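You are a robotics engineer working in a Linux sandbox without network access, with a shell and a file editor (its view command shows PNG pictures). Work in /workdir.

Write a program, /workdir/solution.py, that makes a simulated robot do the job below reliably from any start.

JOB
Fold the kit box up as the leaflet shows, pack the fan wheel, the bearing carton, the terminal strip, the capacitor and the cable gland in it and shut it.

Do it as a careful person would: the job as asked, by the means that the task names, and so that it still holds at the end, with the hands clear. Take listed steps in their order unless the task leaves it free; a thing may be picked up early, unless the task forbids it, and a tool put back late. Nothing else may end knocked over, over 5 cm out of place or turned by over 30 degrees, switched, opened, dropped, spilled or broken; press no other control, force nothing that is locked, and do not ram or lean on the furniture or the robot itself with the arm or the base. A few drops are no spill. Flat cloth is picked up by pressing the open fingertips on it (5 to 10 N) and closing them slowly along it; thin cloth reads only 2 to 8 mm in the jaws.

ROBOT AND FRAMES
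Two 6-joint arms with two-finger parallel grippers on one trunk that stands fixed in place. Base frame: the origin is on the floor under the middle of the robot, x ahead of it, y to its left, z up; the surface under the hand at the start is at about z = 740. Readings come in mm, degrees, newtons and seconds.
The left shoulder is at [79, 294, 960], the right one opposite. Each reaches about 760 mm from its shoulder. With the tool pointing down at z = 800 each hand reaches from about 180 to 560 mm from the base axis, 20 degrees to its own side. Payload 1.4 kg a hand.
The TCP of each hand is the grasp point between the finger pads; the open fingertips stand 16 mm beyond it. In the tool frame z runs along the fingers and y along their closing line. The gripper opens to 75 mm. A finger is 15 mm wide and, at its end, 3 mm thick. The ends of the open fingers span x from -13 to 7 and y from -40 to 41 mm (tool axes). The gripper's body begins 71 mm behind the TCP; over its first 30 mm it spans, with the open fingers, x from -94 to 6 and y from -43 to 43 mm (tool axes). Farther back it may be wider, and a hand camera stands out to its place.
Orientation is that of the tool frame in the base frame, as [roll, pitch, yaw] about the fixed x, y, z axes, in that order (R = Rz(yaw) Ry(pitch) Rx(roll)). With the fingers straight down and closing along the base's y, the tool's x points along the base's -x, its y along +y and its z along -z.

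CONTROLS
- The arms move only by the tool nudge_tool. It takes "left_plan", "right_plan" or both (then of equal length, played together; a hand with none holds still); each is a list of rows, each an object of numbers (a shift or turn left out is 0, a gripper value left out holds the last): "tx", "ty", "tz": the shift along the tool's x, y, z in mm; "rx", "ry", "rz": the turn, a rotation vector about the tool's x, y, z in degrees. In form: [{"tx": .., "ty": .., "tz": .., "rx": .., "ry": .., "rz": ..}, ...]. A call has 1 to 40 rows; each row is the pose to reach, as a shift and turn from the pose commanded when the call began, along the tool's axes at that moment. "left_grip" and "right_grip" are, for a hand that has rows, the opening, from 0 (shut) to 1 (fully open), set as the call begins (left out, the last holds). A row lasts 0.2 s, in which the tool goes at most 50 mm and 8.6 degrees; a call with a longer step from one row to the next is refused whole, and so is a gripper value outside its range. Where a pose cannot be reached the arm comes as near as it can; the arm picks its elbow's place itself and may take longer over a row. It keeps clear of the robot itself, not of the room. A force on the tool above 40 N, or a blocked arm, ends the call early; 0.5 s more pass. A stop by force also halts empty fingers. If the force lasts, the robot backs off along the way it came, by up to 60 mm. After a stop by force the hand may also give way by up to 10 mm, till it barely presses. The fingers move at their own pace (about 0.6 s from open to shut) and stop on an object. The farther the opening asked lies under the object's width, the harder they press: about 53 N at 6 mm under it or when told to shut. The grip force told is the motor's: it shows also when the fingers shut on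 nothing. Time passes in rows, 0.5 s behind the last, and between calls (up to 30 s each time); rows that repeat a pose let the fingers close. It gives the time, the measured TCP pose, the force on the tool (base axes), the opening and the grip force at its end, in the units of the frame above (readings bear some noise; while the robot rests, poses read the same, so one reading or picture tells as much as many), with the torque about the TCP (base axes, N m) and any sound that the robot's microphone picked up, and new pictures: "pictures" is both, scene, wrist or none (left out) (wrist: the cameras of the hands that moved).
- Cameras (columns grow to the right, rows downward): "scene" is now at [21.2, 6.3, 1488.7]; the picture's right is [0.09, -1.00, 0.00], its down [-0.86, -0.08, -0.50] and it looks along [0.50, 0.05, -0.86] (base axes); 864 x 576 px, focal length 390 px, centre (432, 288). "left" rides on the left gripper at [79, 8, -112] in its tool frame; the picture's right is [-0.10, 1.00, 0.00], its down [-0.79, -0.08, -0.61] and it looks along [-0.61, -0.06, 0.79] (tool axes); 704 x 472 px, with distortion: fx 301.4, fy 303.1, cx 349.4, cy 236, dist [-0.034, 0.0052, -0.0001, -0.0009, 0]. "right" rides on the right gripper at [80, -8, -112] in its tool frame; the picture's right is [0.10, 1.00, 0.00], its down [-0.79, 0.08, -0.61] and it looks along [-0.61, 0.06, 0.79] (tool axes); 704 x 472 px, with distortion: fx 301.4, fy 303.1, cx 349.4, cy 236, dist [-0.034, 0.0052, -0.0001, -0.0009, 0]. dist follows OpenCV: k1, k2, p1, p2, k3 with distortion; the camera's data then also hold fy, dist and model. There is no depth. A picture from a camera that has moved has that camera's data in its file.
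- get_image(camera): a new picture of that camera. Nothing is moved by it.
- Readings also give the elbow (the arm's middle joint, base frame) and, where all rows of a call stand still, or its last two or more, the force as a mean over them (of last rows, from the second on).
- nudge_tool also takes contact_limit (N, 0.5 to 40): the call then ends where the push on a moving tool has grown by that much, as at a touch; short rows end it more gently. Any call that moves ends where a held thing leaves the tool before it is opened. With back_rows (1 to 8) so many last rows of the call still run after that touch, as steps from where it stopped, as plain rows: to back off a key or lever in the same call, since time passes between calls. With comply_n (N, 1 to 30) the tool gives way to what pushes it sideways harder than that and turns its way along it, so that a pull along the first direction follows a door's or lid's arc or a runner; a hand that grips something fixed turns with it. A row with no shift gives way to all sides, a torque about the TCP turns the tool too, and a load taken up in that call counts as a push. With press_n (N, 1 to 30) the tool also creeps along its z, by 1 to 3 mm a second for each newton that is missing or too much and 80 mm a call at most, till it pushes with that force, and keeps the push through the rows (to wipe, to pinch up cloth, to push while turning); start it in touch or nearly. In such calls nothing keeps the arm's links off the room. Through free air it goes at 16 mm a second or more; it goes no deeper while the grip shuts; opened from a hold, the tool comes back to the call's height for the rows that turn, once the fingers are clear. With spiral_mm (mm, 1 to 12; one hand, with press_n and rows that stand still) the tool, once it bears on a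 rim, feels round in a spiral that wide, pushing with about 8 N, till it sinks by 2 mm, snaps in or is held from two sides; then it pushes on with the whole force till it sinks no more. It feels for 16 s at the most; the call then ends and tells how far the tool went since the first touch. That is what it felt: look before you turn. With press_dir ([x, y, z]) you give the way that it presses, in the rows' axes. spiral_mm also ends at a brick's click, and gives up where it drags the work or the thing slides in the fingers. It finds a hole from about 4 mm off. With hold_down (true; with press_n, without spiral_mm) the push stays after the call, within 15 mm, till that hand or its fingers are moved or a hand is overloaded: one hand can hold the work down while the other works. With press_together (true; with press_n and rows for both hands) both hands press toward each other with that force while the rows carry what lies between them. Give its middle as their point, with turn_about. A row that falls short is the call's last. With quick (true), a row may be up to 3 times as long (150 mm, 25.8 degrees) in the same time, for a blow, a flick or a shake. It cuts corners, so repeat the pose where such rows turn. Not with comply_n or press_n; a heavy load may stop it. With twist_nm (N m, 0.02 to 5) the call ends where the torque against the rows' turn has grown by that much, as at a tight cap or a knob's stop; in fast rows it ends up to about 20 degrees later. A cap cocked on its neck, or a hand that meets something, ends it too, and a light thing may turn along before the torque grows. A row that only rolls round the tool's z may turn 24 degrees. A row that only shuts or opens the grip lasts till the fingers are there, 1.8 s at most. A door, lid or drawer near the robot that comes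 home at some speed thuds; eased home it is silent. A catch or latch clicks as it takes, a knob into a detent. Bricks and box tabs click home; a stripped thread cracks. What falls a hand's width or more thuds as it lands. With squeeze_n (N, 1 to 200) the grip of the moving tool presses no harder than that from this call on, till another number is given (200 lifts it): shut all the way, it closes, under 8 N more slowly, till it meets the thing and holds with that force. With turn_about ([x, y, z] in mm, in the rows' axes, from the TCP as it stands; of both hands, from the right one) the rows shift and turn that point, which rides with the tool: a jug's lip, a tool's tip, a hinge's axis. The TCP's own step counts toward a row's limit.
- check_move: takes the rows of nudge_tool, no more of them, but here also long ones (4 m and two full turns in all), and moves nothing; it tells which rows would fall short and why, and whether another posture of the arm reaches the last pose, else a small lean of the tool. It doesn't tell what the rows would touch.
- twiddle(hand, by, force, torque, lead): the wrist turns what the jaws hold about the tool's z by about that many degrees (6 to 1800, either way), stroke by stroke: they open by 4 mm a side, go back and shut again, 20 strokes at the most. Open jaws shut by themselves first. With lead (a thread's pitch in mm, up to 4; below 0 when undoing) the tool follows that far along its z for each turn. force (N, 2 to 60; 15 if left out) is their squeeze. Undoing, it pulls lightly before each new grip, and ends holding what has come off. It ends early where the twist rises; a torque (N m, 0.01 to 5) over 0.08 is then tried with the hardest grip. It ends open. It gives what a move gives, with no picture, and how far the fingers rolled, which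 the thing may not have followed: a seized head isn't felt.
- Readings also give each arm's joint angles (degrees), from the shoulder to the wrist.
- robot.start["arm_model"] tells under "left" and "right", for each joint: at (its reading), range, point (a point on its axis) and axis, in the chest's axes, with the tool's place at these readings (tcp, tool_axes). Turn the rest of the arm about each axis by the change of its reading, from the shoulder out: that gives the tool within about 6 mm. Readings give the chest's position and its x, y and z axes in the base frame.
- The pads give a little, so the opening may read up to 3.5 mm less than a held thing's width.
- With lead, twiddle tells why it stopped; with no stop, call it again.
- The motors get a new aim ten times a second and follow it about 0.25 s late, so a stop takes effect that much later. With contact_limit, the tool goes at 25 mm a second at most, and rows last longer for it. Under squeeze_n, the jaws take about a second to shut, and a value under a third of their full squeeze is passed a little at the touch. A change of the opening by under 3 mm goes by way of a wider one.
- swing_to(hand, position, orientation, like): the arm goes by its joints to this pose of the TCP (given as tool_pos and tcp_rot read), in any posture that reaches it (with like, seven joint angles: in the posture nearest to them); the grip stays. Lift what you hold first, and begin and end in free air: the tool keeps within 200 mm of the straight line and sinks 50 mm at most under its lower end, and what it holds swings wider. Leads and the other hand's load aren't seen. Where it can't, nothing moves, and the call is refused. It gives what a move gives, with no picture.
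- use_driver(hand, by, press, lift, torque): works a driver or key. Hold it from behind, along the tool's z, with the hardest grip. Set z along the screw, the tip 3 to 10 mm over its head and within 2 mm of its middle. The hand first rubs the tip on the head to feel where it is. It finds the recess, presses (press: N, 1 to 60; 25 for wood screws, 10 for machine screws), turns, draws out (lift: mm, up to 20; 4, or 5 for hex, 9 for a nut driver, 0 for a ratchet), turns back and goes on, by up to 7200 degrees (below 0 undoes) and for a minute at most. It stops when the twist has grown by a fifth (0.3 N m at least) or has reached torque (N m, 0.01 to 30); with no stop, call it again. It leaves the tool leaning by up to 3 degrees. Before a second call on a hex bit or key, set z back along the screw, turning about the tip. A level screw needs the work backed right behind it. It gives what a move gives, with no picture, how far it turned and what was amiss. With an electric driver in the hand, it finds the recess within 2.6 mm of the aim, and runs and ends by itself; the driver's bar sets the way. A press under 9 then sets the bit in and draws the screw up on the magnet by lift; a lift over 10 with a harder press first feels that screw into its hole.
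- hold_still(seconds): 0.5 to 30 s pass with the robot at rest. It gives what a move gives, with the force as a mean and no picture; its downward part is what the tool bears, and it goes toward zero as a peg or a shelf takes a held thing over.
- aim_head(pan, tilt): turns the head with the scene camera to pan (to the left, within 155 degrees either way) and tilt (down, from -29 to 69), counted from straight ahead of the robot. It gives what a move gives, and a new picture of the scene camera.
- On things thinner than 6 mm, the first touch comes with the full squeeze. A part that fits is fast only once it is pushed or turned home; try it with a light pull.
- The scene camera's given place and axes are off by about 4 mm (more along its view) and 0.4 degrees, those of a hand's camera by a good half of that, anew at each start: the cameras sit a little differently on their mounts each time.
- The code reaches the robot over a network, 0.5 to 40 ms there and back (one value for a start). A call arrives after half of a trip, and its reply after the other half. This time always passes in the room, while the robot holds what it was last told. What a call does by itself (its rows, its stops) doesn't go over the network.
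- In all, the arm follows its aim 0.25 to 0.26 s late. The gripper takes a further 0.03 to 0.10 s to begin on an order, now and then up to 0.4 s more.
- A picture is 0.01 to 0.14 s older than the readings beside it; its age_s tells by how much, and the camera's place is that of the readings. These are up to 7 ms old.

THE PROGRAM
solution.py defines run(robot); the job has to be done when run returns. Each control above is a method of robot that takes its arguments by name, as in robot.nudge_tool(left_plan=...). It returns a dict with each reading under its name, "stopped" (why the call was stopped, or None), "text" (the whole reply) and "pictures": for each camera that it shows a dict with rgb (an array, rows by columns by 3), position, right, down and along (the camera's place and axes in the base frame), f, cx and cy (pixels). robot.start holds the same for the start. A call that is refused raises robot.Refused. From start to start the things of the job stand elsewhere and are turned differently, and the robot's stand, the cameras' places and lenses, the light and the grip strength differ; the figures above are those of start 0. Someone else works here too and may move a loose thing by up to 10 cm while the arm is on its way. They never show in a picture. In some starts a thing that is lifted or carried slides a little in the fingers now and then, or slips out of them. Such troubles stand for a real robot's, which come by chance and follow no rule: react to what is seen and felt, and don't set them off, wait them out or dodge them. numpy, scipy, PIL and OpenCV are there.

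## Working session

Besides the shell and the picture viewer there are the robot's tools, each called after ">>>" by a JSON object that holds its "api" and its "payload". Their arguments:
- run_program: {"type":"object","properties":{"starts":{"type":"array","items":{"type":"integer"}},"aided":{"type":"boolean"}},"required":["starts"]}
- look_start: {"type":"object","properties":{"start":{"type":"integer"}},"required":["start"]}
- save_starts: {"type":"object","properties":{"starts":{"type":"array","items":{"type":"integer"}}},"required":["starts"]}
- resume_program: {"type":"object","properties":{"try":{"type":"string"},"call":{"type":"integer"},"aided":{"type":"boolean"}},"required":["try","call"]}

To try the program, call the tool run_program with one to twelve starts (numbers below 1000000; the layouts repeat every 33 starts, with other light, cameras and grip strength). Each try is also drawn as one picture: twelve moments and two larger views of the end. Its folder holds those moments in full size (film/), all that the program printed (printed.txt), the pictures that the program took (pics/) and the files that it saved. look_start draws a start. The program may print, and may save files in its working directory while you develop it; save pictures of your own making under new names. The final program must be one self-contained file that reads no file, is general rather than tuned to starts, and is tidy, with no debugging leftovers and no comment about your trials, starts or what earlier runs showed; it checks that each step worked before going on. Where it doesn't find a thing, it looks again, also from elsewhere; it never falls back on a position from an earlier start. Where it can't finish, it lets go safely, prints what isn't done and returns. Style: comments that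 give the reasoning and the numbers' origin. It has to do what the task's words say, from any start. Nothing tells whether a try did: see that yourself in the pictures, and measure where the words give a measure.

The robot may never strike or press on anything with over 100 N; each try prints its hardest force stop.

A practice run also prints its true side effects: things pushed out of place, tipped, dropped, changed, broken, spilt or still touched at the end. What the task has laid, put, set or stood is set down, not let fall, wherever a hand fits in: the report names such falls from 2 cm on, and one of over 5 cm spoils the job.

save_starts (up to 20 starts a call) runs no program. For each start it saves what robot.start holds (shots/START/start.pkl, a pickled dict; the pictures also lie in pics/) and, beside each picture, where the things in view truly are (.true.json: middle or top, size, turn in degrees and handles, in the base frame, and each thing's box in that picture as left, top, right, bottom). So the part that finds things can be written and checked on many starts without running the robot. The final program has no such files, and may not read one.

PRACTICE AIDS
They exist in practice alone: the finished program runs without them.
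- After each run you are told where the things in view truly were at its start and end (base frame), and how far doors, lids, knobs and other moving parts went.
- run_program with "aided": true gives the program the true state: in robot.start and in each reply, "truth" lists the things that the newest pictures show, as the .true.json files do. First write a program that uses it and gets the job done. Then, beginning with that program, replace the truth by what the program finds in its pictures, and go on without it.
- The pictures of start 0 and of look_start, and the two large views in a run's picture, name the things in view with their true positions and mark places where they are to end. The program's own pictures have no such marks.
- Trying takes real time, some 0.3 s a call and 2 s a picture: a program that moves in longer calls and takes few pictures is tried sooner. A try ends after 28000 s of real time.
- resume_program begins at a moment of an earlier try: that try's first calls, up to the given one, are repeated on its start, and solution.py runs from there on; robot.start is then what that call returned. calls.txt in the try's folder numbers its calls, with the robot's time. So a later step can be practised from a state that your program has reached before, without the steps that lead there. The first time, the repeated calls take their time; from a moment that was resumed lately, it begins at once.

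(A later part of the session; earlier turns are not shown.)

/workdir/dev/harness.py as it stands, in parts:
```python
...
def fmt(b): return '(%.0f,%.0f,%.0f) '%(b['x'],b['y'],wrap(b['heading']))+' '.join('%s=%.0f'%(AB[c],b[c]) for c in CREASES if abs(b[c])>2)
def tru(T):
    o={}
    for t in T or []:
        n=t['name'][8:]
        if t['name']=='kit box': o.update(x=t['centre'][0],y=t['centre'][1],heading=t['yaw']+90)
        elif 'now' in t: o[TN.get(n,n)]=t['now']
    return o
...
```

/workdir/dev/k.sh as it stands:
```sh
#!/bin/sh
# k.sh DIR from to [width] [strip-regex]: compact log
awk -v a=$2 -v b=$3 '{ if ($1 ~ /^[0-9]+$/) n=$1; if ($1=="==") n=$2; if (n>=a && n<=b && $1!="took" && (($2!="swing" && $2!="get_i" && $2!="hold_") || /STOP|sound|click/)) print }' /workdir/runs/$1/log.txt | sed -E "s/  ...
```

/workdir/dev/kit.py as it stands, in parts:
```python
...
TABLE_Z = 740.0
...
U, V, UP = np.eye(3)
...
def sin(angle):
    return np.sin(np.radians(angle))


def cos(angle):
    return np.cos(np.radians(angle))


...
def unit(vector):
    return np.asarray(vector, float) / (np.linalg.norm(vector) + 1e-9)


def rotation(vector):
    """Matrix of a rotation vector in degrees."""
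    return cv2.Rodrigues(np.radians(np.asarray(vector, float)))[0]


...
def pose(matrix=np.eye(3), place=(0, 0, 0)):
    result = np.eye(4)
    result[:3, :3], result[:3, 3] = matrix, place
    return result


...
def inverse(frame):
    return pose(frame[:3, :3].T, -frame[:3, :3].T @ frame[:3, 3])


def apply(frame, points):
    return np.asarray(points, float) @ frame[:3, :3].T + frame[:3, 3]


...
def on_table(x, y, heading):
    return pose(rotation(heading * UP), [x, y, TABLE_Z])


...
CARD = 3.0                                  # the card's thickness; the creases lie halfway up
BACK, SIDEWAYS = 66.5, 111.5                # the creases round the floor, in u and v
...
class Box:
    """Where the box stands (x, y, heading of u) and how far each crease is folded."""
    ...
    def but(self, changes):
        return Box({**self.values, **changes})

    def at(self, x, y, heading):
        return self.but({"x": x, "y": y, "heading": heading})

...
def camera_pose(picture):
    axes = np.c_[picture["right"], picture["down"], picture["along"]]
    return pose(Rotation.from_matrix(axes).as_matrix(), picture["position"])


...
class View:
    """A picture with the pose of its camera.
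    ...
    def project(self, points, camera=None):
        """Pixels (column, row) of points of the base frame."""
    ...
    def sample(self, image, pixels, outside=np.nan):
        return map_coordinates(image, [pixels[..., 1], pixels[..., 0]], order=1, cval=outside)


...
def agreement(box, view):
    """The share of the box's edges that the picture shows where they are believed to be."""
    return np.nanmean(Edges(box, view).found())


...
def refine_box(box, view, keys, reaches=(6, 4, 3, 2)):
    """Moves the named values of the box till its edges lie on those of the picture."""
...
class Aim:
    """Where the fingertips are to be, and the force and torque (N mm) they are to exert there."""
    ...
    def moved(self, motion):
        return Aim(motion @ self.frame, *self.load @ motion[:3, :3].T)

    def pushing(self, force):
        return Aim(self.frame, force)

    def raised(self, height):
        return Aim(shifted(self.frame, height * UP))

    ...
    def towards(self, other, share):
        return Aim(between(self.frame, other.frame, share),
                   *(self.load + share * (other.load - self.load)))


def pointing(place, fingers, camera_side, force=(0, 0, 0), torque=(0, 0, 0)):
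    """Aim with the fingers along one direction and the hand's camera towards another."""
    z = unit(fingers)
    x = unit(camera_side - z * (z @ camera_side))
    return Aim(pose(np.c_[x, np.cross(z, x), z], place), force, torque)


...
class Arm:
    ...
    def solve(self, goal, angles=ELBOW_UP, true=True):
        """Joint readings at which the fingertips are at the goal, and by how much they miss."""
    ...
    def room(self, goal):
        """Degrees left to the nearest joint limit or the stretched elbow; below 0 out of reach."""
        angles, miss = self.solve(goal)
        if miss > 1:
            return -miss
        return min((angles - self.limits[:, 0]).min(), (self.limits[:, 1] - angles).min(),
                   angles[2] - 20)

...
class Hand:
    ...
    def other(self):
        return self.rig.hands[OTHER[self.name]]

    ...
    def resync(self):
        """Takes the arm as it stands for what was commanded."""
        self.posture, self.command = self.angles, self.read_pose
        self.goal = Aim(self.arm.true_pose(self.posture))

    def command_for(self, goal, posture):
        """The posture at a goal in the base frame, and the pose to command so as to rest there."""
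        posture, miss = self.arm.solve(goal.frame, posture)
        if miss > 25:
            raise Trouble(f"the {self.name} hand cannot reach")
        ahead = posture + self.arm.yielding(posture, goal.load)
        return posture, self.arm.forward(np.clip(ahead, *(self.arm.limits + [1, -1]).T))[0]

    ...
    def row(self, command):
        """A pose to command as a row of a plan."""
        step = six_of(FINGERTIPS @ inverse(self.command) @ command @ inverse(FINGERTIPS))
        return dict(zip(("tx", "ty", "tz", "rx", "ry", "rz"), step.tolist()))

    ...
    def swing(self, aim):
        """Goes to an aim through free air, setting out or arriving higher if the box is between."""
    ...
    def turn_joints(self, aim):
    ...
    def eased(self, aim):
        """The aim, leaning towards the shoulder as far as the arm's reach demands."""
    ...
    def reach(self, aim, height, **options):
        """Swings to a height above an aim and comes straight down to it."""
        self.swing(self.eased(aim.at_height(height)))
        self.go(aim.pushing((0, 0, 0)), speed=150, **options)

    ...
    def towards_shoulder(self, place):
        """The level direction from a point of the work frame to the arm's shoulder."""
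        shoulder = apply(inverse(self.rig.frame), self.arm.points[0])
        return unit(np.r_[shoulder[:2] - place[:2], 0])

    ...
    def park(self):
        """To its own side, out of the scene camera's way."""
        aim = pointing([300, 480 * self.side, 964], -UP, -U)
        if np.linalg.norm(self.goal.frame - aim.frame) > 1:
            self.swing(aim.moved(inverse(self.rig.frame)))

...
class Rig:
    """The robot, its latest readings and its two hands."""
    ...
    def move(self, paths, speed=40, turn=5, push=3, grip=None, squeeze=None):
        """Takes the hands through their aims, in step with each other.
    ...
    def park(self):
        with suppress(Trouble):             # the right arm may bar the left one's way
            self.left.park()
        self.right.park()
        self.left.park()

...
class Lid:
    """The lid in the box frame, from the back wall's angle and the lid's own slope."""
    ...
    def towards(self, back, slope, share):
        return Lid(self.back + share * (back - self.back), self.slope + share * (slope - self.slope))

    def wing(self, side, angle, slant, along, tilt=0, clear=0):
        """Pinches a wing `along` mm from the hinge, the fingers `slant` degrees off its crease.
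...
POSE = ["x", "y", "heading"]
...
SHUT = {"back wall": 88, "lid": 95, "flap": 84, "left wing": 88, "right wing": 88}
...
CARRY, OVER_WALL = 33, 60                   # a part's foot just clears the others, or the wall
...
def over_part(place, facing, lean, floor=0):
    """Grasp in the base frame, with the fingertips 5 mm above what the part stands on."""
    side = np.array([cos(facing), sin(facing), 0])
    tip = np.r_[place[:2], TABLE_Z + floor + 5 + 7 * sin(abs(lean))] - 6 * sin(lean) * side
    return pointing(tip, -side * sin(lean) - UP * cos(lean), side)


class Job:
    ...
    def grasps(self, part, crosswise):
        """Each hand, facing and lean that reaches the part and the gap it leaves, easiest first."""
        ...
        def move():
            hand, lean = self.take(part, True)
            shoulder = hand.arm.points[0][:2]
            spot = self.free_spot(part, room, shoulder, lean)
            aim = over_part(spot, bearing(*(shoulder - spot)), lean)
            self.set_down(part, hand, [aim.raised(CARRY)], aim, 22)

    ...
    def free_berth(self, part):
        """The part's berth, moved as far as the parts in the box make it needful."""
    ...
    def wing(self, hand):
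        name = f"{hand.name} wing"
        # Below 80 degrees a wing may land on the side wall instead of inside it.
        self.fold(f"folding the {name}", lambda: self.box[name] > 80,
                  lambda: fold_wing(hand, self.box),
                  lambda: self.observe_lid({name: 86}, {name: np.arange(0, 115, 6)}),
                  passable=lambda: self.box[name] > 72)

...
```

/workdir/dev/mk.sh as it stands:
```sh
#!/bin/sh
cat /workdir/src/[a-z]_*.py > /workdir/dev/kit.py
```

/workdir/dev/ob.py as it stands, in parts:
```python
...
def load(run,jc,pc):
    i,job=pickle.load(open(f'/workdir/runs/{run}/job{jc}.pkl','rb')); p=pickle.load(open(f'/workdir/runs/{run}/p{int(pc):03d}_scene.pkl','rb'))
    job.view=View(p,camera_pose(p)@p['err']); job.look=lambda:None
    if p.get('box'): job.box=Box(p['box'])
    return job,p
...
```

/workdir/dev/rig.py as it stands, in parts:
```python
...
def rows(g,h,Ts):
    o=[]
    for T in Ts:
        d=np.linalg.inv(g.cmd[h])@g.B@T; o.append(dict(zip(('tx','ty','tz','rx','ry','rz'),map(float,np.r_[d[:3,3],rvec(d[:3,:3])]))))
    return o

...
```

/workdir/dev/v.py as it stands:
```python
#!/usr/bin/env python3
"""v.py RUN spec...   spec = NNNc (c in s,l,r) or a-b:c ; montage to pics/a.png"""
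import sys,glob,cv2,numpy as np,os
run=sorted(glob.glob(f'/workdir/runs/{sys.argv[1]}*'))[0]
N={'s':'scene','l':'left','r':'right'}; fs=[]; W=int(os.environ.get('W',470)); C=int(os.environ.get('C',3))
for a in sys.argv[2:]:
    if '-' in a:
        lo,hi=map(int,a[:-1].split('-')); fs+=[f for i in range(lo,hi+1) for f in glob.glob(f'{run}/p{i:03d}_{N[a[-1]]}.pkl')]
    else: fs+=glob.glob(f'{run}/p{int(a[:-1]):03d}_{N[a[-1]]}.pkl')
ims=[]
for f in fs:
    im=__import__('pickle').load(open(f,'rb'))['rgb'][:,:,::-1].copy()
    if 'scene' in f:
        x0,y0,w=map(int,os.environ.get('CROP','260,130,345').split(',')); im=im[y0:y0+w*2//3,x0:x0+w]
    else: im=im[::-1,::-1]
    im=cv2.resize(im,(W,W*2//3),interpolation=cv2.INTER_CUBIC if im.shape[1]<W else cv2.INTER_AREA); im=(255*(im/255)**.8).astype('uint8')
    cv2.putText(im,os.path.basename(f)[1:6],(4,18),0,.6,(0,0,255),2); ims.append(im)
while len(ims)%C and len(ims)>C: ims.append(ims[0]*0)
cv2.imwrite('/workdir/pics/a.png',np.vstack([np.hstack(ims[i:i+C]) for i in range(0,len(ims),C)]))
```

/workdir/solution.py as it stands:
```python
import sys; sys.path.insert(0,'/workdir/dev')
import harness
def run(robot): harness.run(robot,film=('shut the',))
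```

View /workdir/pics/a.png

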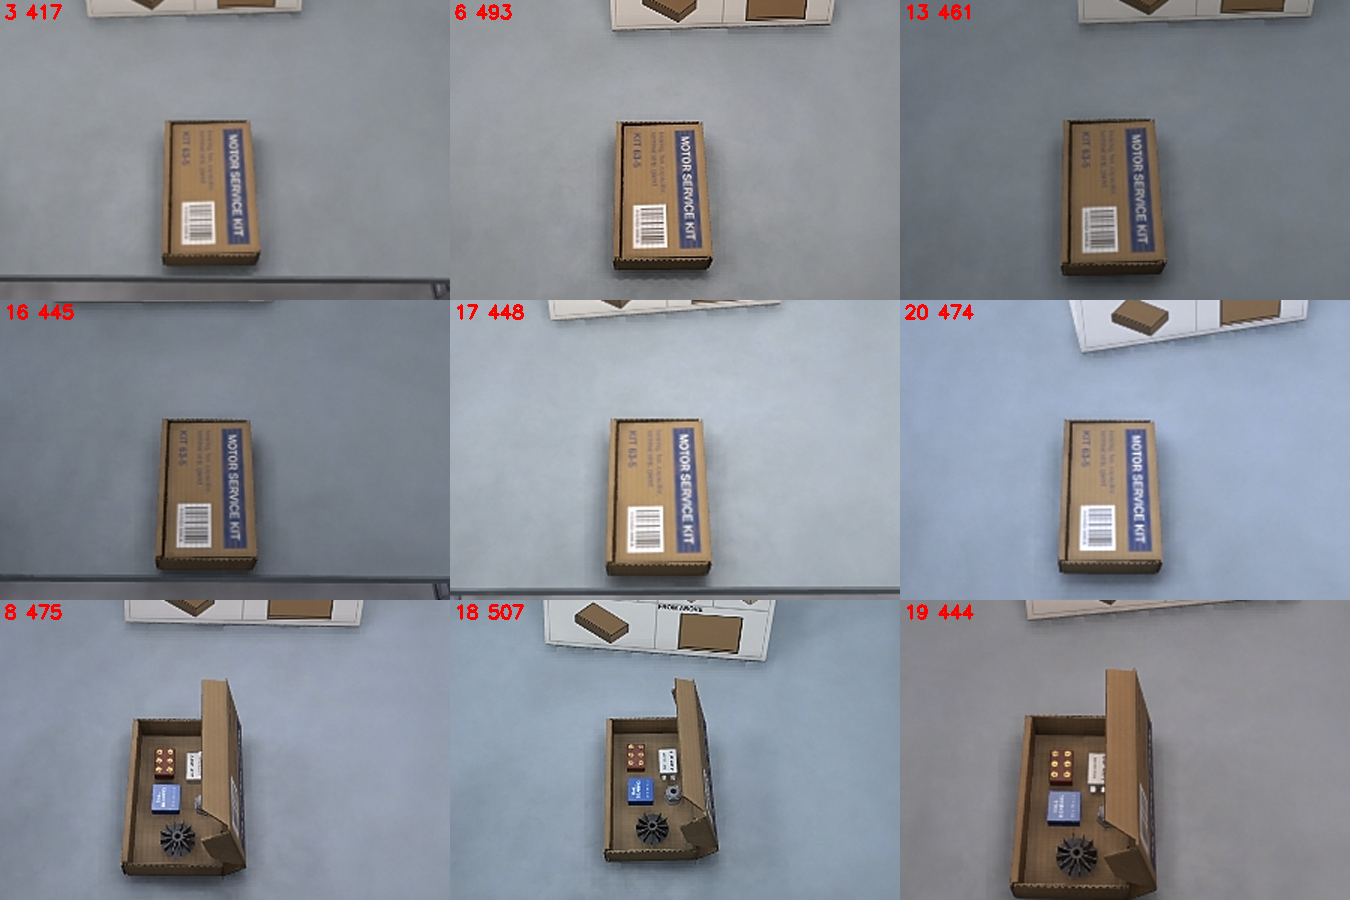

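```bash
cd /workdir && sh dev/mk.sh && python - <<'E'
import glob,pickle,cv2,numpy as np,sys
sys.path.insert(0,'dev')
from harness import *
for s in (3,6,13,16,17,20,8,18,19):
    f=sorted(glob.glob(f'runs/087_start{s}/p*_scene.pkl'))[-1]
    p=pickle.load(open(f,'rb')); view=View(p,camera_pose(p)@p['err']); T=tru(p['truth'])
    box=Box(p['box']).but(SHUT).but({k:T[k] for k in POSE}); box=refine_box(box,view,POSE)
    us=np.arange(10,70,4.)
    pts=np.stack(np.meshgrid(us,np.arange(-90,91,3.),[49.],indexing='ij'),-1)[:,:,0]
    w=view.sample(view.warm,view.project(apply(box.frame,pts)))
    print(s,'ag%.2f'%agreement(box,view),np.round(np.median(w[:,8:-8],1),2).tolist(), (w[6:12]<0.1).mean(0).round(1)[[0,2,4,6,8,10,-11,-9,-7,-5,-3,-1]])
E
```

```text
3 ag0.95 [0.5799999833106995, 0.6000000238418579, 0.5699999928474426, 0.3700000047683716, -0.019999999552965164, -0.2199999988079071, -0.05000000074505806, 0.019999999552965164, 0.019999999552965164, -0.03999999910593033, -0.17000000178813934, 0.09000000357627869, 0.4399999976158142, 0.5600000023841858, 0.4699999988079071] [1.  1.  1.  1.  0.8 1.  0.8 0.8 0.8 0.8 0.8 0.8]
6 ag0.93 [0.5899999737739563, 0.6000000238418579, 0.5899999737739563, 0.3700000047683716, -0.07000000029802322, -0.25999999046325684, -0.07000000029802322, 0.0, 0.009999999776482582, -0.05999999865889549, -0.20999999344348907, 0.05999999865889549, 0.44999998807907104, 0.5699999928474426, 0.47999998927116394] [1.  1.  1.  1.  1.  1.  0.8 0.8 0.8 0.8 0.8 0.8]
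13 ag0.96 [0.6100000143051147, 0.6200000047683716, 0.6100000143051147, 0.41999998688697815, -0.0, -0.23999999463558197, -0.05999999865889549, 0.019999999552965164, 0.029999999329447746, -0.019999999552965164, -0.20000000298023224, 0.03999999910593033, 0.46000000834465027, 0.5899999737739563, 0.5] [1.  1.  1.  1.  1.  1.  0.8 0.8 0.8 0.8 0.8 0.8]
16 ag0.94 [0.5799999833106995, 0.6200000047683716, 0.6200000047683716, 0.49000000953674316, 0.11999999731779099, -0.25, -0.11999999731779099, 0.009999999776482582, 0.03999999910593033, 0.0, -0.17000000178813934, -0.09000000357627869, 0.3700000047683716, 0.5799999833106995, 0.550000011920929] [1. 1. 1. 1. 1. 1. 1. 1. 1. 1. 1. 1.]
17 ag0.96 [0.5600000023841858, 0.5799999833106995, 0.5799999833106995, 0.46000000834465027, 0.10000000149011612, -0.25999999046325684, -0.10999999940395355, 0.0, 0.019999999552965164, -0.009999999776482582, -0.18000000715255737, -0.07999999821186066, 0.3499999940395355, 0.5400000214576721, 0.5099999904632568] [1. 1. 1. 1. 1. 1. 1. 1. 1. 1. 1. 1.]
20 ag0.96 [0.550000011920929, 0.5799999833106995, 0.5699999928474426, 0.46000000834465027, 0.09000000357627869, -0.27000001072883606, -0.10999999940395355, 0.009999999776482582, 0.029999999329447746, 0.009999999776482582, -0.1899999976158142, -0.10000000149011612, 0.3499999940395355, 0.5400000214576721, 0.5199999809265137] [1.  1.  1.  1.  1.  0.8 1.  1.  1.  1.  1.  1. ]
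8 ag0.70 [0.47999998927116394, 0.46000000834465027, 0.4300000071525574, 0.4399999976158142, 0.41999998688697815, 0.28999999165534973, 0.23999999463558197, 0.44999998807907104, 0.550000011920929, 0.5699999928474426, 0.5699999928474426, 0.5799999833106995, 0.5699999928474426, 0.5699999928474426, 0.5600000023841858] [0. 0. 0. 0. 0. 0. 0. 0. 0. 0. 0. 0.]
18 ag0.75 [0.5, 0.5, 0.49000000953674316, 0.38999998569488525, 0.23999999463558197, 0.23999999463558197, 0.1899999976158142, 0.18000000715255737, 0.27000001072883606, 0.46000000834465027, 0.5600000023841858, 0.550000011920929, 0.5799999833106995, 0.5799999833106995, 0.5899999737739563] [0. 0. 0. 0. 0. 0. 0. 0. 0. 0. 0. 0.]
19 ag0.68 [0.47999998927116394, 0.4699999988079071, 0.3799999952316284, 0.49000000953674316, 0.44999998807907104, 0.3199999928474426, 0.18000000715255737, 0.4699999988079071, 0.5799999833106995, 0.6100000143051147, 0.6000000238418579, 0.6100000143051147, 0.6000000238418579, 0.6100000143051147, 0.6000000238418579] [0. 0. 0. 0. 0. 0. 0. 0. 0. 0. 0. 0.]
```

```bash
cd /workdir && grep -n "terminal strip" runs/087_start14/log.txt | head; sh dev/k.sh 087_start14 385 440 200 | grep -v "^  OBS" | head -50; cat runs/087_start14/printed.txt | head -20
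```

```text
439:== 371 pack the terminal strip
385 take:1858 |l aim[396 333 745] got[395.3 334 748.1] F[1 1 -1] jaw57.5
386 take:1859 |l aim[396 333 745] got[395.1 333.1 746.7] F[0 1 -1] jaw29.4
388 let_go:1709 |l aim[395 333 747] got[395 333.6 746.8] F[0 0 1] jaw43.2
389 let_go:1716 |l aim[395 333 847] got[394.3 333 842.8] F[1 -1 1] jaw43.2
393 check
394 take:1856 |l aim[400 332 790] got[401.8 332.5 792.7] F[0 0 0] jaw57.2
395 take:1858 |l aim[400 332 745] got[400.8 332.3 745.8] F[0 -1 0] jaw57.2
396 take:1859 |l aim[400 332 745] got[399 331.5 744.4] F[-1 0 0] jaw29.4
398 let_go:1709 |l aim[399 332 744] got[399 331.5 744.3] F[0 -1 1] jaw43.2
399 let_go:1716 |l aim[399 332 844] got[397.3 331.5 840.9] F[-1 0 0] jaw43.2
403 check
404 take:1856 |l aim[404 330 790] got[405 331.3 792.7] F[0 0 0] jaw57.5
405 take:1858 |l aim[404 330 745] got[405.6 331.3 746.3] F[1 1 0] jaw57.5
406 take:1859 |l aim[404 330 745] got[404.8 330.3 745.8] F[-2 0 -2] jaw29.3
408 let_go:1709 |l aim[405 330 746] got[404.6 330.7 745.9] F[0 0 0] jaw43.0
409 let_go:1716 |l aim[405 330 846] got[402.8 328.9 843.6] F[1 0 1] jaw43.0
413 check
414 take:1856 |l aim[408 331 790] got[410.3 330 791.8] F[0 0 -1] jaw57.1
415 take:1858 |l aim[408 331 745] got[409.9 330.8 746.9] F[0 0 0] jaw57.1
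416 take:1859 |l aim[408 331 745] got[409.6 329.7 746.4] F[-1 -1 -1] jaw29.0
417 set_down:1868 |l aim[328 61 805] got[329 61.6 804.2] F[0 -1 0] jaw29.0
418 set_down:1869 |l aim[328 61 758] got[329 60.5 759.8] F[0 0 0] jaw29.0
419 set_down:1870 |l aim[328 61 747] got[328.4 61.6 749.5] F[2 0 -3] jaw29.0
420 set_down:1875 |l aim[328 62 750] got[328.1 61.5 749.9] F[1 0 0] jaw38.3
421 set_down:1876 |l aim[328 62 890] got[328.1 60.9 886 ] F[0 -1 0] jaw38.3
== 423 pack the capacitor
425 check
426 take:1856 |l aim[449 259 790] got[450.8 258.5 791.8] F[-2 0 1] jaw56.3
427 take:1858 |l aim[449 259 745] got[450.6 258.8 747.1] F[0 0 0] jaw56.3
428 take:1859 |l aim[449 259 745] got[450.5 258.7 744.7] F[-2 0 -1] jaw27.2
429 set_down:1868 |l aim[378 55 805] got[378 56.1 803.3] F[2 -1 0] jaw27.2
430 set_down:1869 |l aim[378 55 758] got[378.8 54.6 759.3] F[-1 0 0] jaw27.2
431 set_down:1870 |l aim[378 55 747] got[376.6 54.8 747.4] F[1 -1 -2] jaw27.2
432 set_down:1875 |l aim[377 55 747] got[376.4 55.4 747.3] F[0 -1 0] jaw36.0
433 set_down:1876 |l aim[377 55 887] got[377.2 56.7 884.3] F[1 -1 1] jaw36.0
== 435 pack the cable gland
437 check
438 take:1856 |r aim[502 -377 790] got[504.2 -376.9 794.4] F[-3 1 0] jaw54.6
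439 take:1858 |r aim[502 -377 745] got[503.3 -376.5 749.3] F[2 0 0] jaw54.6
440 take:1859 |r aim[502 -377 745] got[503.4 -375.9 746.8] F[-1 0 -2] jaw25.7
packing the terminal strip: the left hand cannot reach; looking again
packing the terminal strip: the left hand cannot reach; looking again
packing the terminal strip: the left hand cannot reach; looking again
packing the terminal strip: the left hand cannot reach; looking again
shutting the lid: the lid does not come down; looking again
FAILED shut the lid @456 call 521 Trouble('shutting the lid did not work')
end (389,17,-88) fw=90 wt=80 iw=99 bw=12 l=58 f=50 ls=89 lfe=90 lbe=89 lw=90 rs=89 rfe=90 rbe=87 rw=85
```

```bash
cd /workdir && python - <<'E'
import glob,pickle,cv2,numpy as np,sys
sys.path.insert(0,'dev')
from harness import *
i,job=pickle.load(open('runs/087_start14/job371.pkl','rb'))
part=job.parts[2]; print(part.place,part.yaw,fmt(job.box))
part.place=np.array([396.,333]); 
job.rig.frame=np.eye(4)
for hand,facing0,lean,gap in job.grasps(part,False):
    print(hand.name,facing0,lean,gap)
    frame, facing = job.box.frame, job.box["heading"] + 90 * hand.side
    berth = over_part(apply(frame, [*job.free_berth(part), 0]), facing, lean, CARD)
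    u, v, _ = apply(inverse(frame), [*part.place, TABLE_Z])
    corner, gate = (over_part(apply(frame, [15, np.sign(v) * wide, 0]), facing, lean) for wide in (max(abs(v), SIDEWAYS + 125), SIDEWAYS + 55))
    a0=over_part(part.place,facing0,lean)
    way = [a0,a0.raised(CARRY)]+[hand.eased(corner.raised(CARRY))] * int(u > 15) + [gate.raised(CARRY), gate.raised(OVER_WALL), berth.raised(OVER_WALL - CARD)]
    for a,b in zip(way,way[1:]):
        print('  ',b.frame[:3,3],[ (round(hand.arm.room(a.towards(b,s).frame)), round(hand.arm.solve(a.towards(b,s).frame)[0][5])) for s in (0,.25,.5,.75,1)])
E
```

```text
[390.6 332. ] 94.0 (347,8,-2) fw=90 wt=80 iw=99 bw=28 l=40 f=60 ls=89 lfe=90 lbe=91 lw=89 rs=89 rfe=90 rbe=89 rw=88
left 274.0 0 14
   [396. 333. 778.] [(37, 81), (37, 81), (37, 81), (37, 81), (37, 81)]
   [371.5 333.7 778. ] [(37, 81), (-26, 118), (-226, -118), (-63, -118), (28, -90)]
   [366.9 174.  778. ] [(28, -90), (35, -83), (42, -76), (48, -70), (47, -64)]
   [366.9 174.  805. ] [(47, -64), (45, -64), (44, -64), (43, -64), (41, -64)]
   [328.6  60.6 805. ] [(41, -64), (40, -59), (39, -55), (38, -51), (37, -47)]
left 94.0 0 14
   [396. 333. 778.] [(33, -85), (33, -85), (33, -85), (33, -85), (33, -85)]
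   [371.5 333.7 778. ] [(33, -85), (32, -86), (30, -88), (29, -89), (28, -90)]
   [366.9 174.  778. ] [(28, -90), (35, -83), (42, -76), (48, -70), (47, -64)]
   [366.9 174.  805. ] [(47, -64), (45, -64), (44, -64), (43, -64), (41, -64)]
   [328.6  60.6 805. ] [(41, -64), (40, -59), (39, -55), (38, -51), (37, -47)]
left 274.0 10 14
   [395.9 334.  779.2] [(32, 86), (32, 86), (32, 86), (32, 86), (32, 86)]
   [371.5 332.7 779.2] [(32, 86), (-42, 118), (-226, -118), (-78, -118), (22, -96)]
   [366.8 173.  779.2] [(22, -96), (29, -89), (36, -82), (43, -75), (50, -68)]
   [366.8 173.  806.2] [(50, -68), (50, -68), (48, -68), (47, -68), (46, -68)]
   [328.5  59.6 806.2] [(46, -68), (46, -63), (46, -58), (46, -54), (46, -50)]
left 94.0 10 14
   [396.1 332.  779.2] [(28, -90), (28, -90), (28, -90), (28, -90), (28, -90)]
   [371.5 332.7 779.2] [(28, -90), (27, -91), (25, -93), (23, -95), (22, -96)]
   [366.8 173.  779.2] [(22, -96), (29, -89), (36, -82), (43, -75), (50, -68)]
   [366.8 173.  806.2] [(50, -68), (50, -68), (48, -68), (47, -68), (46, -68)]
   [328.5  59.6 806.2] [(46, -68), (46, -63), (46, -58), (46, -54), (46, -50)]
```

```bash
cd /workdir && cat runs/087_start10/printed.txt | cut -c1-260; grep -n "^==" runs/087_start10/log.txt | tail -5; sh dev/k.sh 087_start10 315 380 220 | head -50
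```

```text
folding the left wing: right hand out of reach, approached as far as the arm can; looking again
folding the left wing: right hand out of reach, approached as far as the arm can; looking again
folding the left wing: right hand out of reach, approached as far as the arm can; looking again
FAILED fold in the left wing @292 call 316 Trouble('folding the left wing did not work')
end (309,3,1) fw=90 wt=80 iw=99 bw=34 l=38 ls=89 lfe=90 lbe=87 rs=89 rfe=90 rbe=88
266:== 225 roll the front wall over
290:== 246 bend the back wall
311:== 264 turn the box back
322:== 272 raise the back wall and the lid
345:== 292 fold in the left wing
  OBS (309,3,1) fw=90 wt=80 iw=99 bw=34 l=38 ag0.86  ERR x+1 y-9 h+0 rw-12
```

```bash
cd /workdir && cat runs/087_start22/printed.txt | cut -c1-260; grep -E "^==|OBS" runs/087_start22/log.txt | tail -12 | cut -c1-150;  sh dev/k.sh 087_start22 190 235 220 | head -40
```

```text
moving the box: left hand out of reach, approached as far as the arm can; looking again
moving the box: left hand out of reach, approached as far as the arm can; looking again
moving the box: left hand out of reach, approached as far as the arm can; looking again
moving the box: left hand out of reach, approached as far as the arm can; looking again
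moving the box: left hand out of reach, approached as far as the arm can; looking again
FAILED fold in the left ears @127 call 207 Trouble('moving the box did not work')
end (297,-67,-6) ls=89 lfe=-13 lbe=-14 rs=86 rfe=-9 rbe=-10
== 69 lay the blank straight
  OBS (304,-59,-1)  ag0.96  ERR x-11 y+4 h+1
== 79 fold up the left side
  OBS (305,-59,-1) ls=89 lfe=-14 lbe=-14 ag0.91  ERR x-11 y+4 h+1
== 103 fold up the right side
  OBS (306,-60,-1) ls=89 lfe=-13 lbe=-14 rs=86 rfe=-8 rbe=-11 ag0.90  ERR x-11 y+3 h+1
== 127 fold in the left ears
  OBS (298,-69,-5) ls=89 lfe=-13 lbe=-14 rs=86 rfe=-8 rbe=-10 ag0.89  ERR x-10 y+3 h+0
  OBS (298,-69,-6) ls=89 lfe=-13 lbe=-14 rs=86 rfe=-9 rbe=-10 ag0.90  ERR x-11 y+4 h+0
  OBS (297,-69,-6) ls=89 lfe=-13 lbe=-13 rs=86 rfe=-8 rbe=-10 ag0.90  ERR x-11 y+3 h+0
  OBS (297,-68,-6) ls=89 lfe=-13 lbe=-14 rs=86 rfe=-8 rbe=-10 ag0.90  ERR x-11 y+3 h-0
  OBS (297,-67,-6) ls=89 lfe=-13 lbe=-14 rs=86 rfe=-9 rbe=-10 ag0.91  ERR x-11 y+4 h+1
  OBS (297,-68,-6)-13-14-8-10 ag0.90  ERR x-11 y+3 h-0
193 slide_box:1220 |l aim[-33 15 12] got[-33.2 11.7 13.3] F[-1 1 -1] jaw0.0
195 slide_box:1220 |r aim[140 -20 12] got[141.5 -17.3 12.4] F[1 1 -1] jaw0.0
196 slide_box:1221 |l aim[-33 15 3] got[-36.4 16.8 2.8] F[1 -1 -12] jaw0.0 |r aim[140 -20 3] got[135.4 -17.9 1.8] F[-1 0 -8] jaw0.0
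197 slide_box:1222 |l aim[5 15 3] got[-35.4 17.1 3.2] F[4 -1 -11] jaw0.0 |r aim[159 -71 3] got[134.9 -21.2 0.9] rot[2 2 1] F[0 -4 -12] jaw0.0 left hand out of reach, : row 2 (row 2: the arm would meet the other arm; shor
199 let_go:1709 |l aim[-35 17 3] got[-29.7 16.8 4.4] F[1 -1 -9] jaw14.0
201 let_go:1709 |r aim[135 -21 1] got[142.7 -17.2 6.7] rot[1 -2 0] F[0 -1 0] jaw14.0
202 let_go:1716 |l aim[-43 27 102] got[-46.5 39.5 19.6] rot[3 2 0] F[0 -1 1] jaw14.0 left hand out of reach, : row 3 (row 3: the arm would meet the other arm; short by 4.0 mm and 0.0 degrees)
203 let_go:1716 |r aim[125 -28 99] got[123.5 -29.7 95.9] F[0 0 0] jaw14.0
204 let_go:1721 |l aim[-46 40 100] got[-46.6 42.3 84.7] F[0 0 0] jaw14.0 left hand out of reach, : row 4 (row 4: the arm would meet the other arm; short by 14.0 mm and 0.0 degrees)
  OBS (297,-67,-6)-13-14-9-10 ag0.91  ERR x-11 y+4 h+1
```

```bash
cd /workdir && CROP=150,60,570 W=700 C=2 python dev/v.py 087_start22 4s 127s; grep -E "^ *(29[3-9]|30[0-1]) " runs/087_start10/log.txt | cut -c1-330
```

```text
293 swing hold_down:1193
294 nudge hold_down:1193 |r aim[-33 -64 12] got[-31.8 -62.4 14.9] rot[0 0 0] F[0 1 0] jaw0.0
295 nudge hold_down:1194 |r aim[-33 -64 3] got[-43. -70.3 -1. ] rot[-1 2 0] F[-1 -1 -24] jaw0.0 right hand out of reach, approached as far as the arm can: row 10 (row 10: the arm would meet the robot's body; short by 6.0 mm and 1.0 degrees)
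296 swing let_go:1705
297 nudge let_go:1709 |r aim[-43 -70 -1] got[-31.7 -61.9 7.5] rot[2 -2 0] F[0 1 -2] jaw13.8
298 nudge let_go:1716 |r aim[-42 -91 94] got[-40.9 -90.9 92.5] rot[0 0 0] F[0 -1 0] jaw13.9
299 swing observe:1665
300 get_i
301 swing hold_down:1193
```

View /workdir/pics/a.png

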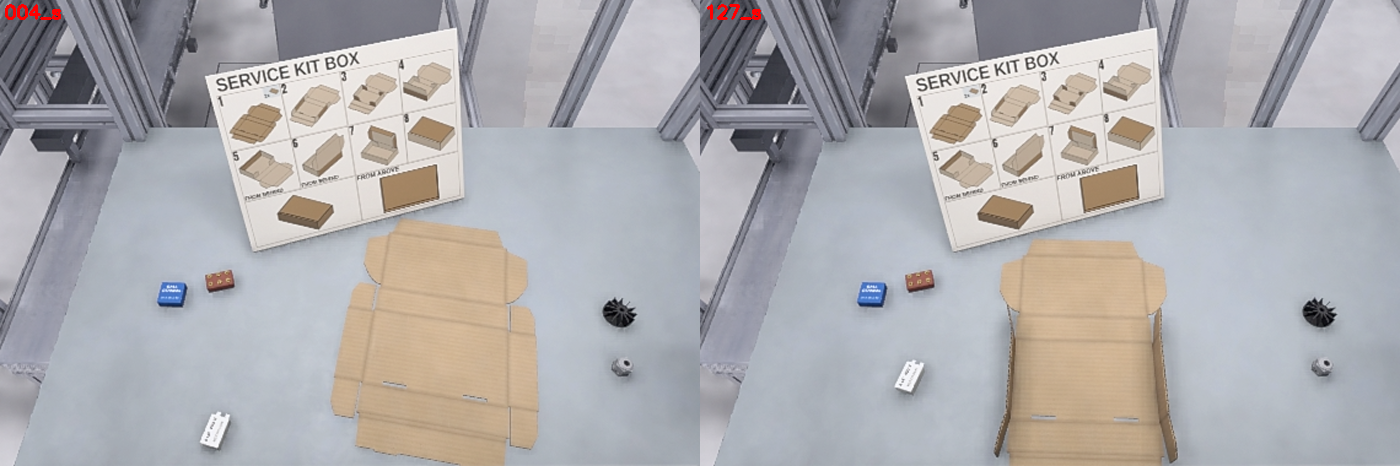

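```bash
cd /workdir && cat > dev/probe.py <<'E'
import sys; sys.path.insert(0,'/workdir/dev')
import numpy as np, re
from kit import *
def check(rig,paths):
    """paths: {hand:[aims in rig.frame]} -> short text"""
    n=max(map(len,paths.values())); plans={}
    for h,aims in paths.items():
        post=h.posture; rows=[]
        for i in range(n):
            post,c=h.command_for(aims[min(i,len(aims)-1)].moved(rig.frame),post); rows.append(h.row(c))
        plans[h.name+'_plan']=rows
    t=rig.robot.check_move(**plans)['text']
    m=re.findall(r"row (\d+)\D*?(other arm|body|limit|reach)[^;]*; short by ([\d.]+)",t)
    return 'ok' if 'fall short' not in t else ' '.join('r%s:%s:%s'%(a,b[:1],c) for a,b,c in m[:1]+m[-1:]) or t[:200]
def holder(hand,place,force,lean=28,twist=0):
    aim = pointing([*place, CARD], -hand.outward * sin(lean) - UP * cos(lean), hand.outward)
    aim = Aim(aim.frame @ pose(rotation(-twist * hand.side * UP)))
    return [aim.raised(60),aim.raised(9),aim.pushing(force)]
def wings(rig):
    for hand in rig.hands.values():
        lid,raised=Lid(34,72),Lid(57,97)
        held=lambda on,a,t=0,c=0:on.wing(hand.side,a,38,82,t,c)
        way=[held(lid.towards(57,97,s),25+s*75) for s in np.linspace(0,1,4)]+[held(raised,a) for a in (110,120,130,137,143.5,150)]
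        rig.frame=on_table(345,5,0); rig.park(); hand.swing(way[0].raised(60)); hand.other.swing(holder(hand.other,(-25,-62*hand.side),0*UP)[0].raised(30))
        for pl,lean,tw in (((-25,-62),28,0),((-33,-64),28,-28),((-25,-66),28,-14),((-15,-66),28,-28),((-25,-66),34,0),((-10,-66),34,0),((-10,-66),34,-20)):
            out=[]
            for st in ((345,5,0),(328,5,0),(315,5,0),(362,5,0),(340,-10,6),(340,20,-6)):
                rig.frame=on_table(*st); hp=holder(hand.other,(pl[0],pl[1]*hand.side),-25*UP,lean,tw)
                out.append(check(rig,{hand:[way[0].raised(60)]*3+way,hand.other:hp}))
            print(hand.name,pl,lean,tw,' | '.join(out))
def slides(rig):
    for a,b in (((305,-59,0),(328,-80,-22)),((328,-80,-22),(305,-60,22)),((320,0,0),(330,-80,-22)),((320,0,0),(330,80,22)),((320,-80,-10),(375,-15,-90)),((300,-60,22),(340,-15,-78))):
      out=[]
      for near,far,own in ((15,(140,-20),0),(15,(190,-20),0),(15,(150,-50),0),(15,(140,-20),.55),(25,(150,-45),.55),(25,(180,-45),.55)):
        route=[Box().at(*p) for p in np.linspace(a,b,7)]; rig.frame=route[0].frame
        moves=[inverse(route[0].frame)@x.frame@pose(rotation((x['heading']-a[2])/8*UP)) for x in route]
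        front=max(-91,*((262-x['x'])/max(cos(x['heading']),.3) for x in route)); k=1 if 125*sin(route[3]['heading'])<20 else -1
        spots=[(min(front,0),near*(k if own else 1)),(far[0],far[1]*(k if own else 1))][::k]; paths={}
        for hand,spot in zip(rig.hands.values(),spots):
            places=[apply(m,[*spot,CARD]) for m in moves]; drags=[0*UP,*(5.5*unit(s) for s in np.diff(places,axis=0))]; side=hand.side*rig.frame[1,:3]
            paths[hand]=[hand.eased(pointing(p,(-own*side if own and spot[0]<50 else -.3*hand.towards_shoulder(p))-UP,side,d-10*UP)) for p,d in zip(places,drags)]
        try:
            if not out:
                rig.park()
                for h,p in paths.items(): h.swing(h.eased(p[0].raised(90)))
            out.append(check(rig,paths))
        except Trouble as t: out.append(str(t)[:30])
      print(a,b,' | '.join(out))
def run(robot):
    rig=Rig(robot); wings(rig); slides(rig)
E
printf "import sys; sys.path.insert(0,'/workdir/dev')\nfrom probe import run\n" > solution.py
```

```text
(no output)
```

>>> {"api": "run_program", "payload": {"starts": [22], "aided": true}}

```text
start 22: the program ran to its end; ended at 60 s after 152 calls; force stops 0; side effects: none; picture: runs/088_start22/film.png
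truly, at the start (base frame, mm): kit box middle [357.0, -150.0, 741.0], turned -100.0 degrees; fan wheel middle [432.0, -461.0, 749.0], turned -139.0 degrees; kit box inside top [359.0, -150.0, 743.0], turned -100.0 degrees; bearing carton middle [468.0, 291.0, 748.0], turned -92.0 degrees; terminal strip middle [496.0, 214.0, 751.0], turned -76.0 degrees; capacitor middle [239.0, 185.0, 749.0], turned -16.0 degrees; cable gland middle [335.0, -437.0, 751.0], turned -87.0 degrees; kit box right side middle [333.0, -282.0, 741.0], turned to 0.0 degrees (shut 90.0, open 0.0); kit box right back ear middle [421.0, -298.0, 741.0], turned to 0.0 degrees (shut 90.0, open 0.0); kit box right lid wing middle [508.0, -303.0, 741.0], turned to 0.0 degrees (shut 90.0, open 0.0); kit box right front ear middle [243.0, -266.0, 741.0], turned to -0.0 degrees (shut 90.0, open 0.0); kit box back wall middle [445.0, -166.0, 741.0], turned to -0.0 degrees (shut 90.0, open 0.0); kit box lid middle [528.0, -181.0, 741.0], turned to -0.0 degrees (shut 90.0, open 0.0); kit box front wall middle [269.0, -134.0, 741.0], turned to -0.0 degrees (shut 90.0, open 0.0); kit box wall top middle [244.0, -130.0, 741.0], turned to -0.0 degrees (shut 90.0, open 0.0); kit box inner wall middle [219.0, -125.0, 741.0], turned to -0.0 degrees (shut 90.0, open 0.0)
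truly, at the end (base frame, mm): kit box middle [357.0, -150.0, 741.0], turned -100.0 degrees; bearing carton middle [468.0, 291.0, 748.0], turned -92.0 degrees; terminal strip middle [496.0, 214.0, 751.0], turned -76.0 degrees; capacitor middle [239.0, 185.0, 749.0], turned -16.0 degrees; kit box left back ear middle [468.0, -34.0, 741.0], turned to 0.0 degrees (shut 90.0, open 0.0); kit box left side middle [381.0, -18.0, 741.0], turned to 0.0 degrees (shut 90.0, open 0.0); kit box left front ear middle [291.0, -2.0, 741.0], turned to -0.0 degrees (shut 90.0, open 0.0); kit box wall top middle [244.0, -130.0, 741.0], turned to -0.0 degrees (shut 90.0, open 0.0); kit box inner wall middle [219.0, -125.0, 741.0], turned to -0.0 degrees (shut 90.0, open 0.0); kit box front wall middle [269.0, -134.0, 741.0], turned to -0.0 degrees (shut 90.0, open 0.0); kit box left lid wing middle [552.0, -59.0, 741.0], turned to 0.0 degrees (shut 90.0, open 0.0); kit box back wall middle [445.0, -166.0, 741.0], turned to -0.0 degrees (shut 90.0, open 0.0); kit box lid middle [528.0, -181.0, 741.0], turned to -0.0 degrees (shut 90.0, open 0.0); kit box right front ear middle [243.0, -266.0, 741.0], turned to -0.0 degrees (shut 90.0, open 0.0); kit box lid flap middle [606.0, -195.0, 741.0], turned to 0.0 degrees (shut 90.0, open 0.0); kit box right side middle [333.0, -282.0, 741.0], turned to 0.0 degrees (shut 90.0, open 0.0)
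truly, parts that move: kit box right side turns from 90 (shut) to 0 (open) degrees: 0 at the start, 0 to 0 on the way, 0 at the end; kit box right back ear turns from 90 (shut) to 0 (open) degrees: 0 at the start, 0 to 0 on the way, 0 at the end; kit box right lid wing turns from 90 (shut) to 0 (open) degrees: 0 at the start, 0 to 0 on the way, 0 at the end; kit box right front ear turns from 90 (shut) to 0 (open) degrees: -0 at the start, -0 to -0 on the way, -0 at the end; kit box back wall turns from 90 (shut) to 0 (open) degrees: -0 at the start, -0 to -0 on the way, -0 at the end; kit box lid turns from 90 (shut) to 0 (open) degrees: -0 at the start, -0 to -0 on the way, -0 at the end; kit box front wall turns from 90 (shut) to 0 (open) degrees: -0 at the start, -0 to -0 on the way, -0 at the end; kit box wall top turns from 90 (shut) to 0 (open) degrees: -0 at the start, -0 to -0 on the way, -0 at the end
left (-25, -62) 28 0 ok | ok | ok | ok | ok | ok
left (-33, -64) 28 -28 ok | r3:b:33.0 r3:b:33.0 | r13:o:2.0 r3:b:63.0 | ok | ok | r3:b:23.0 r3:b:23.0
left (-25, -66) 28 -14 ok | ok | ok | ok | ok | ok
left (-15, -66) 28 -28 ok | ok | r3:b:20.0 r3:b:20.0 | ok | ok | ok
left (-25, -66) 34 0 ok | ok | ok | ok | ok | ok
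left (-10, -66) 34 0 ok | ok | ok | ok | ok | ok
left (-10, -66) 34 -20 ok | ok | ok | ok | ok | ok
right (-25, -62) 28 0 ok | ok | ok | ok | ok | ok
right (-33, -64) 28 -28 ok | r3:b:32.0 r3:b:32.0 | r3:b:61.0 r3:b:61.0 | ok | r3:b:22.0 r3:b:22.0 | ok
right (-25, -66) 28 -14 ok | ok | ok | ok | ok | ok
right (-15, -66) 28 -28 ok | ok | r3:b:20.0 r3:b:20.0 | ok | ok | ok
right (-25, -66) 34 0 ok | ok | ok | ok | ok | ok
right (-10, -66) 34 0 ok | ok | ok | ok | ok | ok
right (-10, -66) 34 -20 ok | ok | ok | ok | ok | ok
(305, -59, 0) (328, -80, -22) ok | ok | ok | ok | ok | ok
(328, -80, -22) (305, -60, 22) r4:b:10.0 r4:b:10.0 | r4:b:10.0 r4:b:10.0 | r4:b:10.0 r4:b:10.0 | ok | r6:b:5.0 r6:b:5.0 | r6:b:5.0 r6:b:5.0
(320, 0, 0) (330, -80, -22) ok | ok | ok | ok | ok | ok
(320, 0, 0) (330, 80, 22) ok | ok | ok | ok | ok | ok
(320, -80, -10) (375, -15, -90) ok | ok | ok | ok | ok | ok
(300, -60, 22) (340, -15, -78) ok | ok | ok | ok | ok | ok
```

```bash
cd /workdir && python - <<'E'
import sys; sys.path.insert(0,'dev')
s=open('dev/probe.py').read()
s=s[:s.index('def wings')]+'''
def short(t): 
    m=re.search(r"row (\\d+): the arm would meet the (\\w+).*?short by ([\\d.]+)",str(t)); return 'r%s:%s:%s'%m.groups() if m else str(t)[:40]
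def wings(rig):
    for hand in rig.hands.values():
        lid,raised=Lid(34,72),Lid(57,97)
        held=lambda on,a,t=0,c=0:on.wing(hand.side,a,38,82,t,c)
        way=[held(lid.towards(57,97,s),25+s*75) for s in np.linspace(0,1,4)]+[held(raised,a) for a in (110,120,130,137,143.5,150)]
        for pl,lean,tw in (((-25,-62),28,0),((-25,-66),28,-14),((-15,-66),28,-28),((-25,-66),34,0),((-20,-66),34,-14)):
            out=[]
            for st in ((345,5,0),(322,5,0),(362,5,0),(340,-10,6),(340,20,-6)):
                rig.frame=on_table(*st)
                try:
                    if not out: rig.park(); hand.swing(way[0].raised(60))
                    hp=holder(hand.other,(pl[0],pl[1]*hand.side),-25*UP,lean,tw)
                    if not out: hand.other.swing(hp[0])
                    hand.other.go(*hp,speed=200,push=25)
                    out.append(check(rig,{hand:way}))
                except Trouble as t: out.append('H'+short(t))
                hand.other.go(Aim(hand.other.now).raised(40),speed=200,push=25)
            print(hand.name,pl,lean,tw,' | '.join(out))
def slides(rig):
    for a,b in (((298,-69,-5),(328,-80,-22)),((328,-80,-22),(305,-60,22)),((320,0,0),(330,80,22)),((320,-80,-10),(375,-15,-90)),((300,-60,22),(340,-15,-78))):
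      out=[]
      for near,far,own in ((15,(140,-20),0),(15,(190,-20),0),(15,(150,-50),0),(15,(140,-20),.55),(15,(165,-45),.55)):
        route=[Box().at(*p) for p in np.linspace(a,b,7)]; rig.frame=route[0].frame
        moves=[inverse(route[0].frame)@x.frame@pose(rotation((x['heading']-a[2])/8*UP)) for x in route]
        front=max(-91,*((262-x['x'])/max(cos(x['heading']),.3) for x in route)); k=1 if 125*sin(route[3]['heading'])<20 else -1
        spots=[(min(front,0),near*(k if own else 1)),(far[0],far[1]*(k if own else 1))][::k]; paths={}
        for hand,spot in zip(rig.hands.values(),spots):
            places=[apply(m,[*spot,CARD]) for m in moves]; drags=[0*UP,*(5.5*unit(s) for s in np.diff(places,axis=0))]; side=hand.side*rig.frame[1,:3]
            paths[hand]=[hand.eased(pointing(p,(-own*side if own and spot[0]<50 else -.3*hand.towards_shoulder(p))-UP,side,d-10*UP)) for p,d in zip(places,drags)]
        try:
            rig.park()
            for h,p in paths.items(): h.reach(p[0].raised(9),90,grip=0)
            rig.move(paths,speed=200,push=10,turn=8); out.append('ok')
        except Trouble as t: out.append(short(t))
        for h in paths:
            with suppress(Trouble): h.turn_joints(h.eased(Aim(h.now).raised(60)))
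      print(a,b,' | '.join(out))
def run(robot):
    import pickle
    rig=Rig(robot); job=pickle.load(open('/workdir/runs/087_start22/job127.pkl','rb'))[1]
    for n,h in rig.hands.items(): h.arm.errors=job.rig.hands[n].arm.errors; h.resync()
    wings(rig); slides(rig)
'''
open('dev/probe.py','w').write(s)
E
```

```text
(no output)
```

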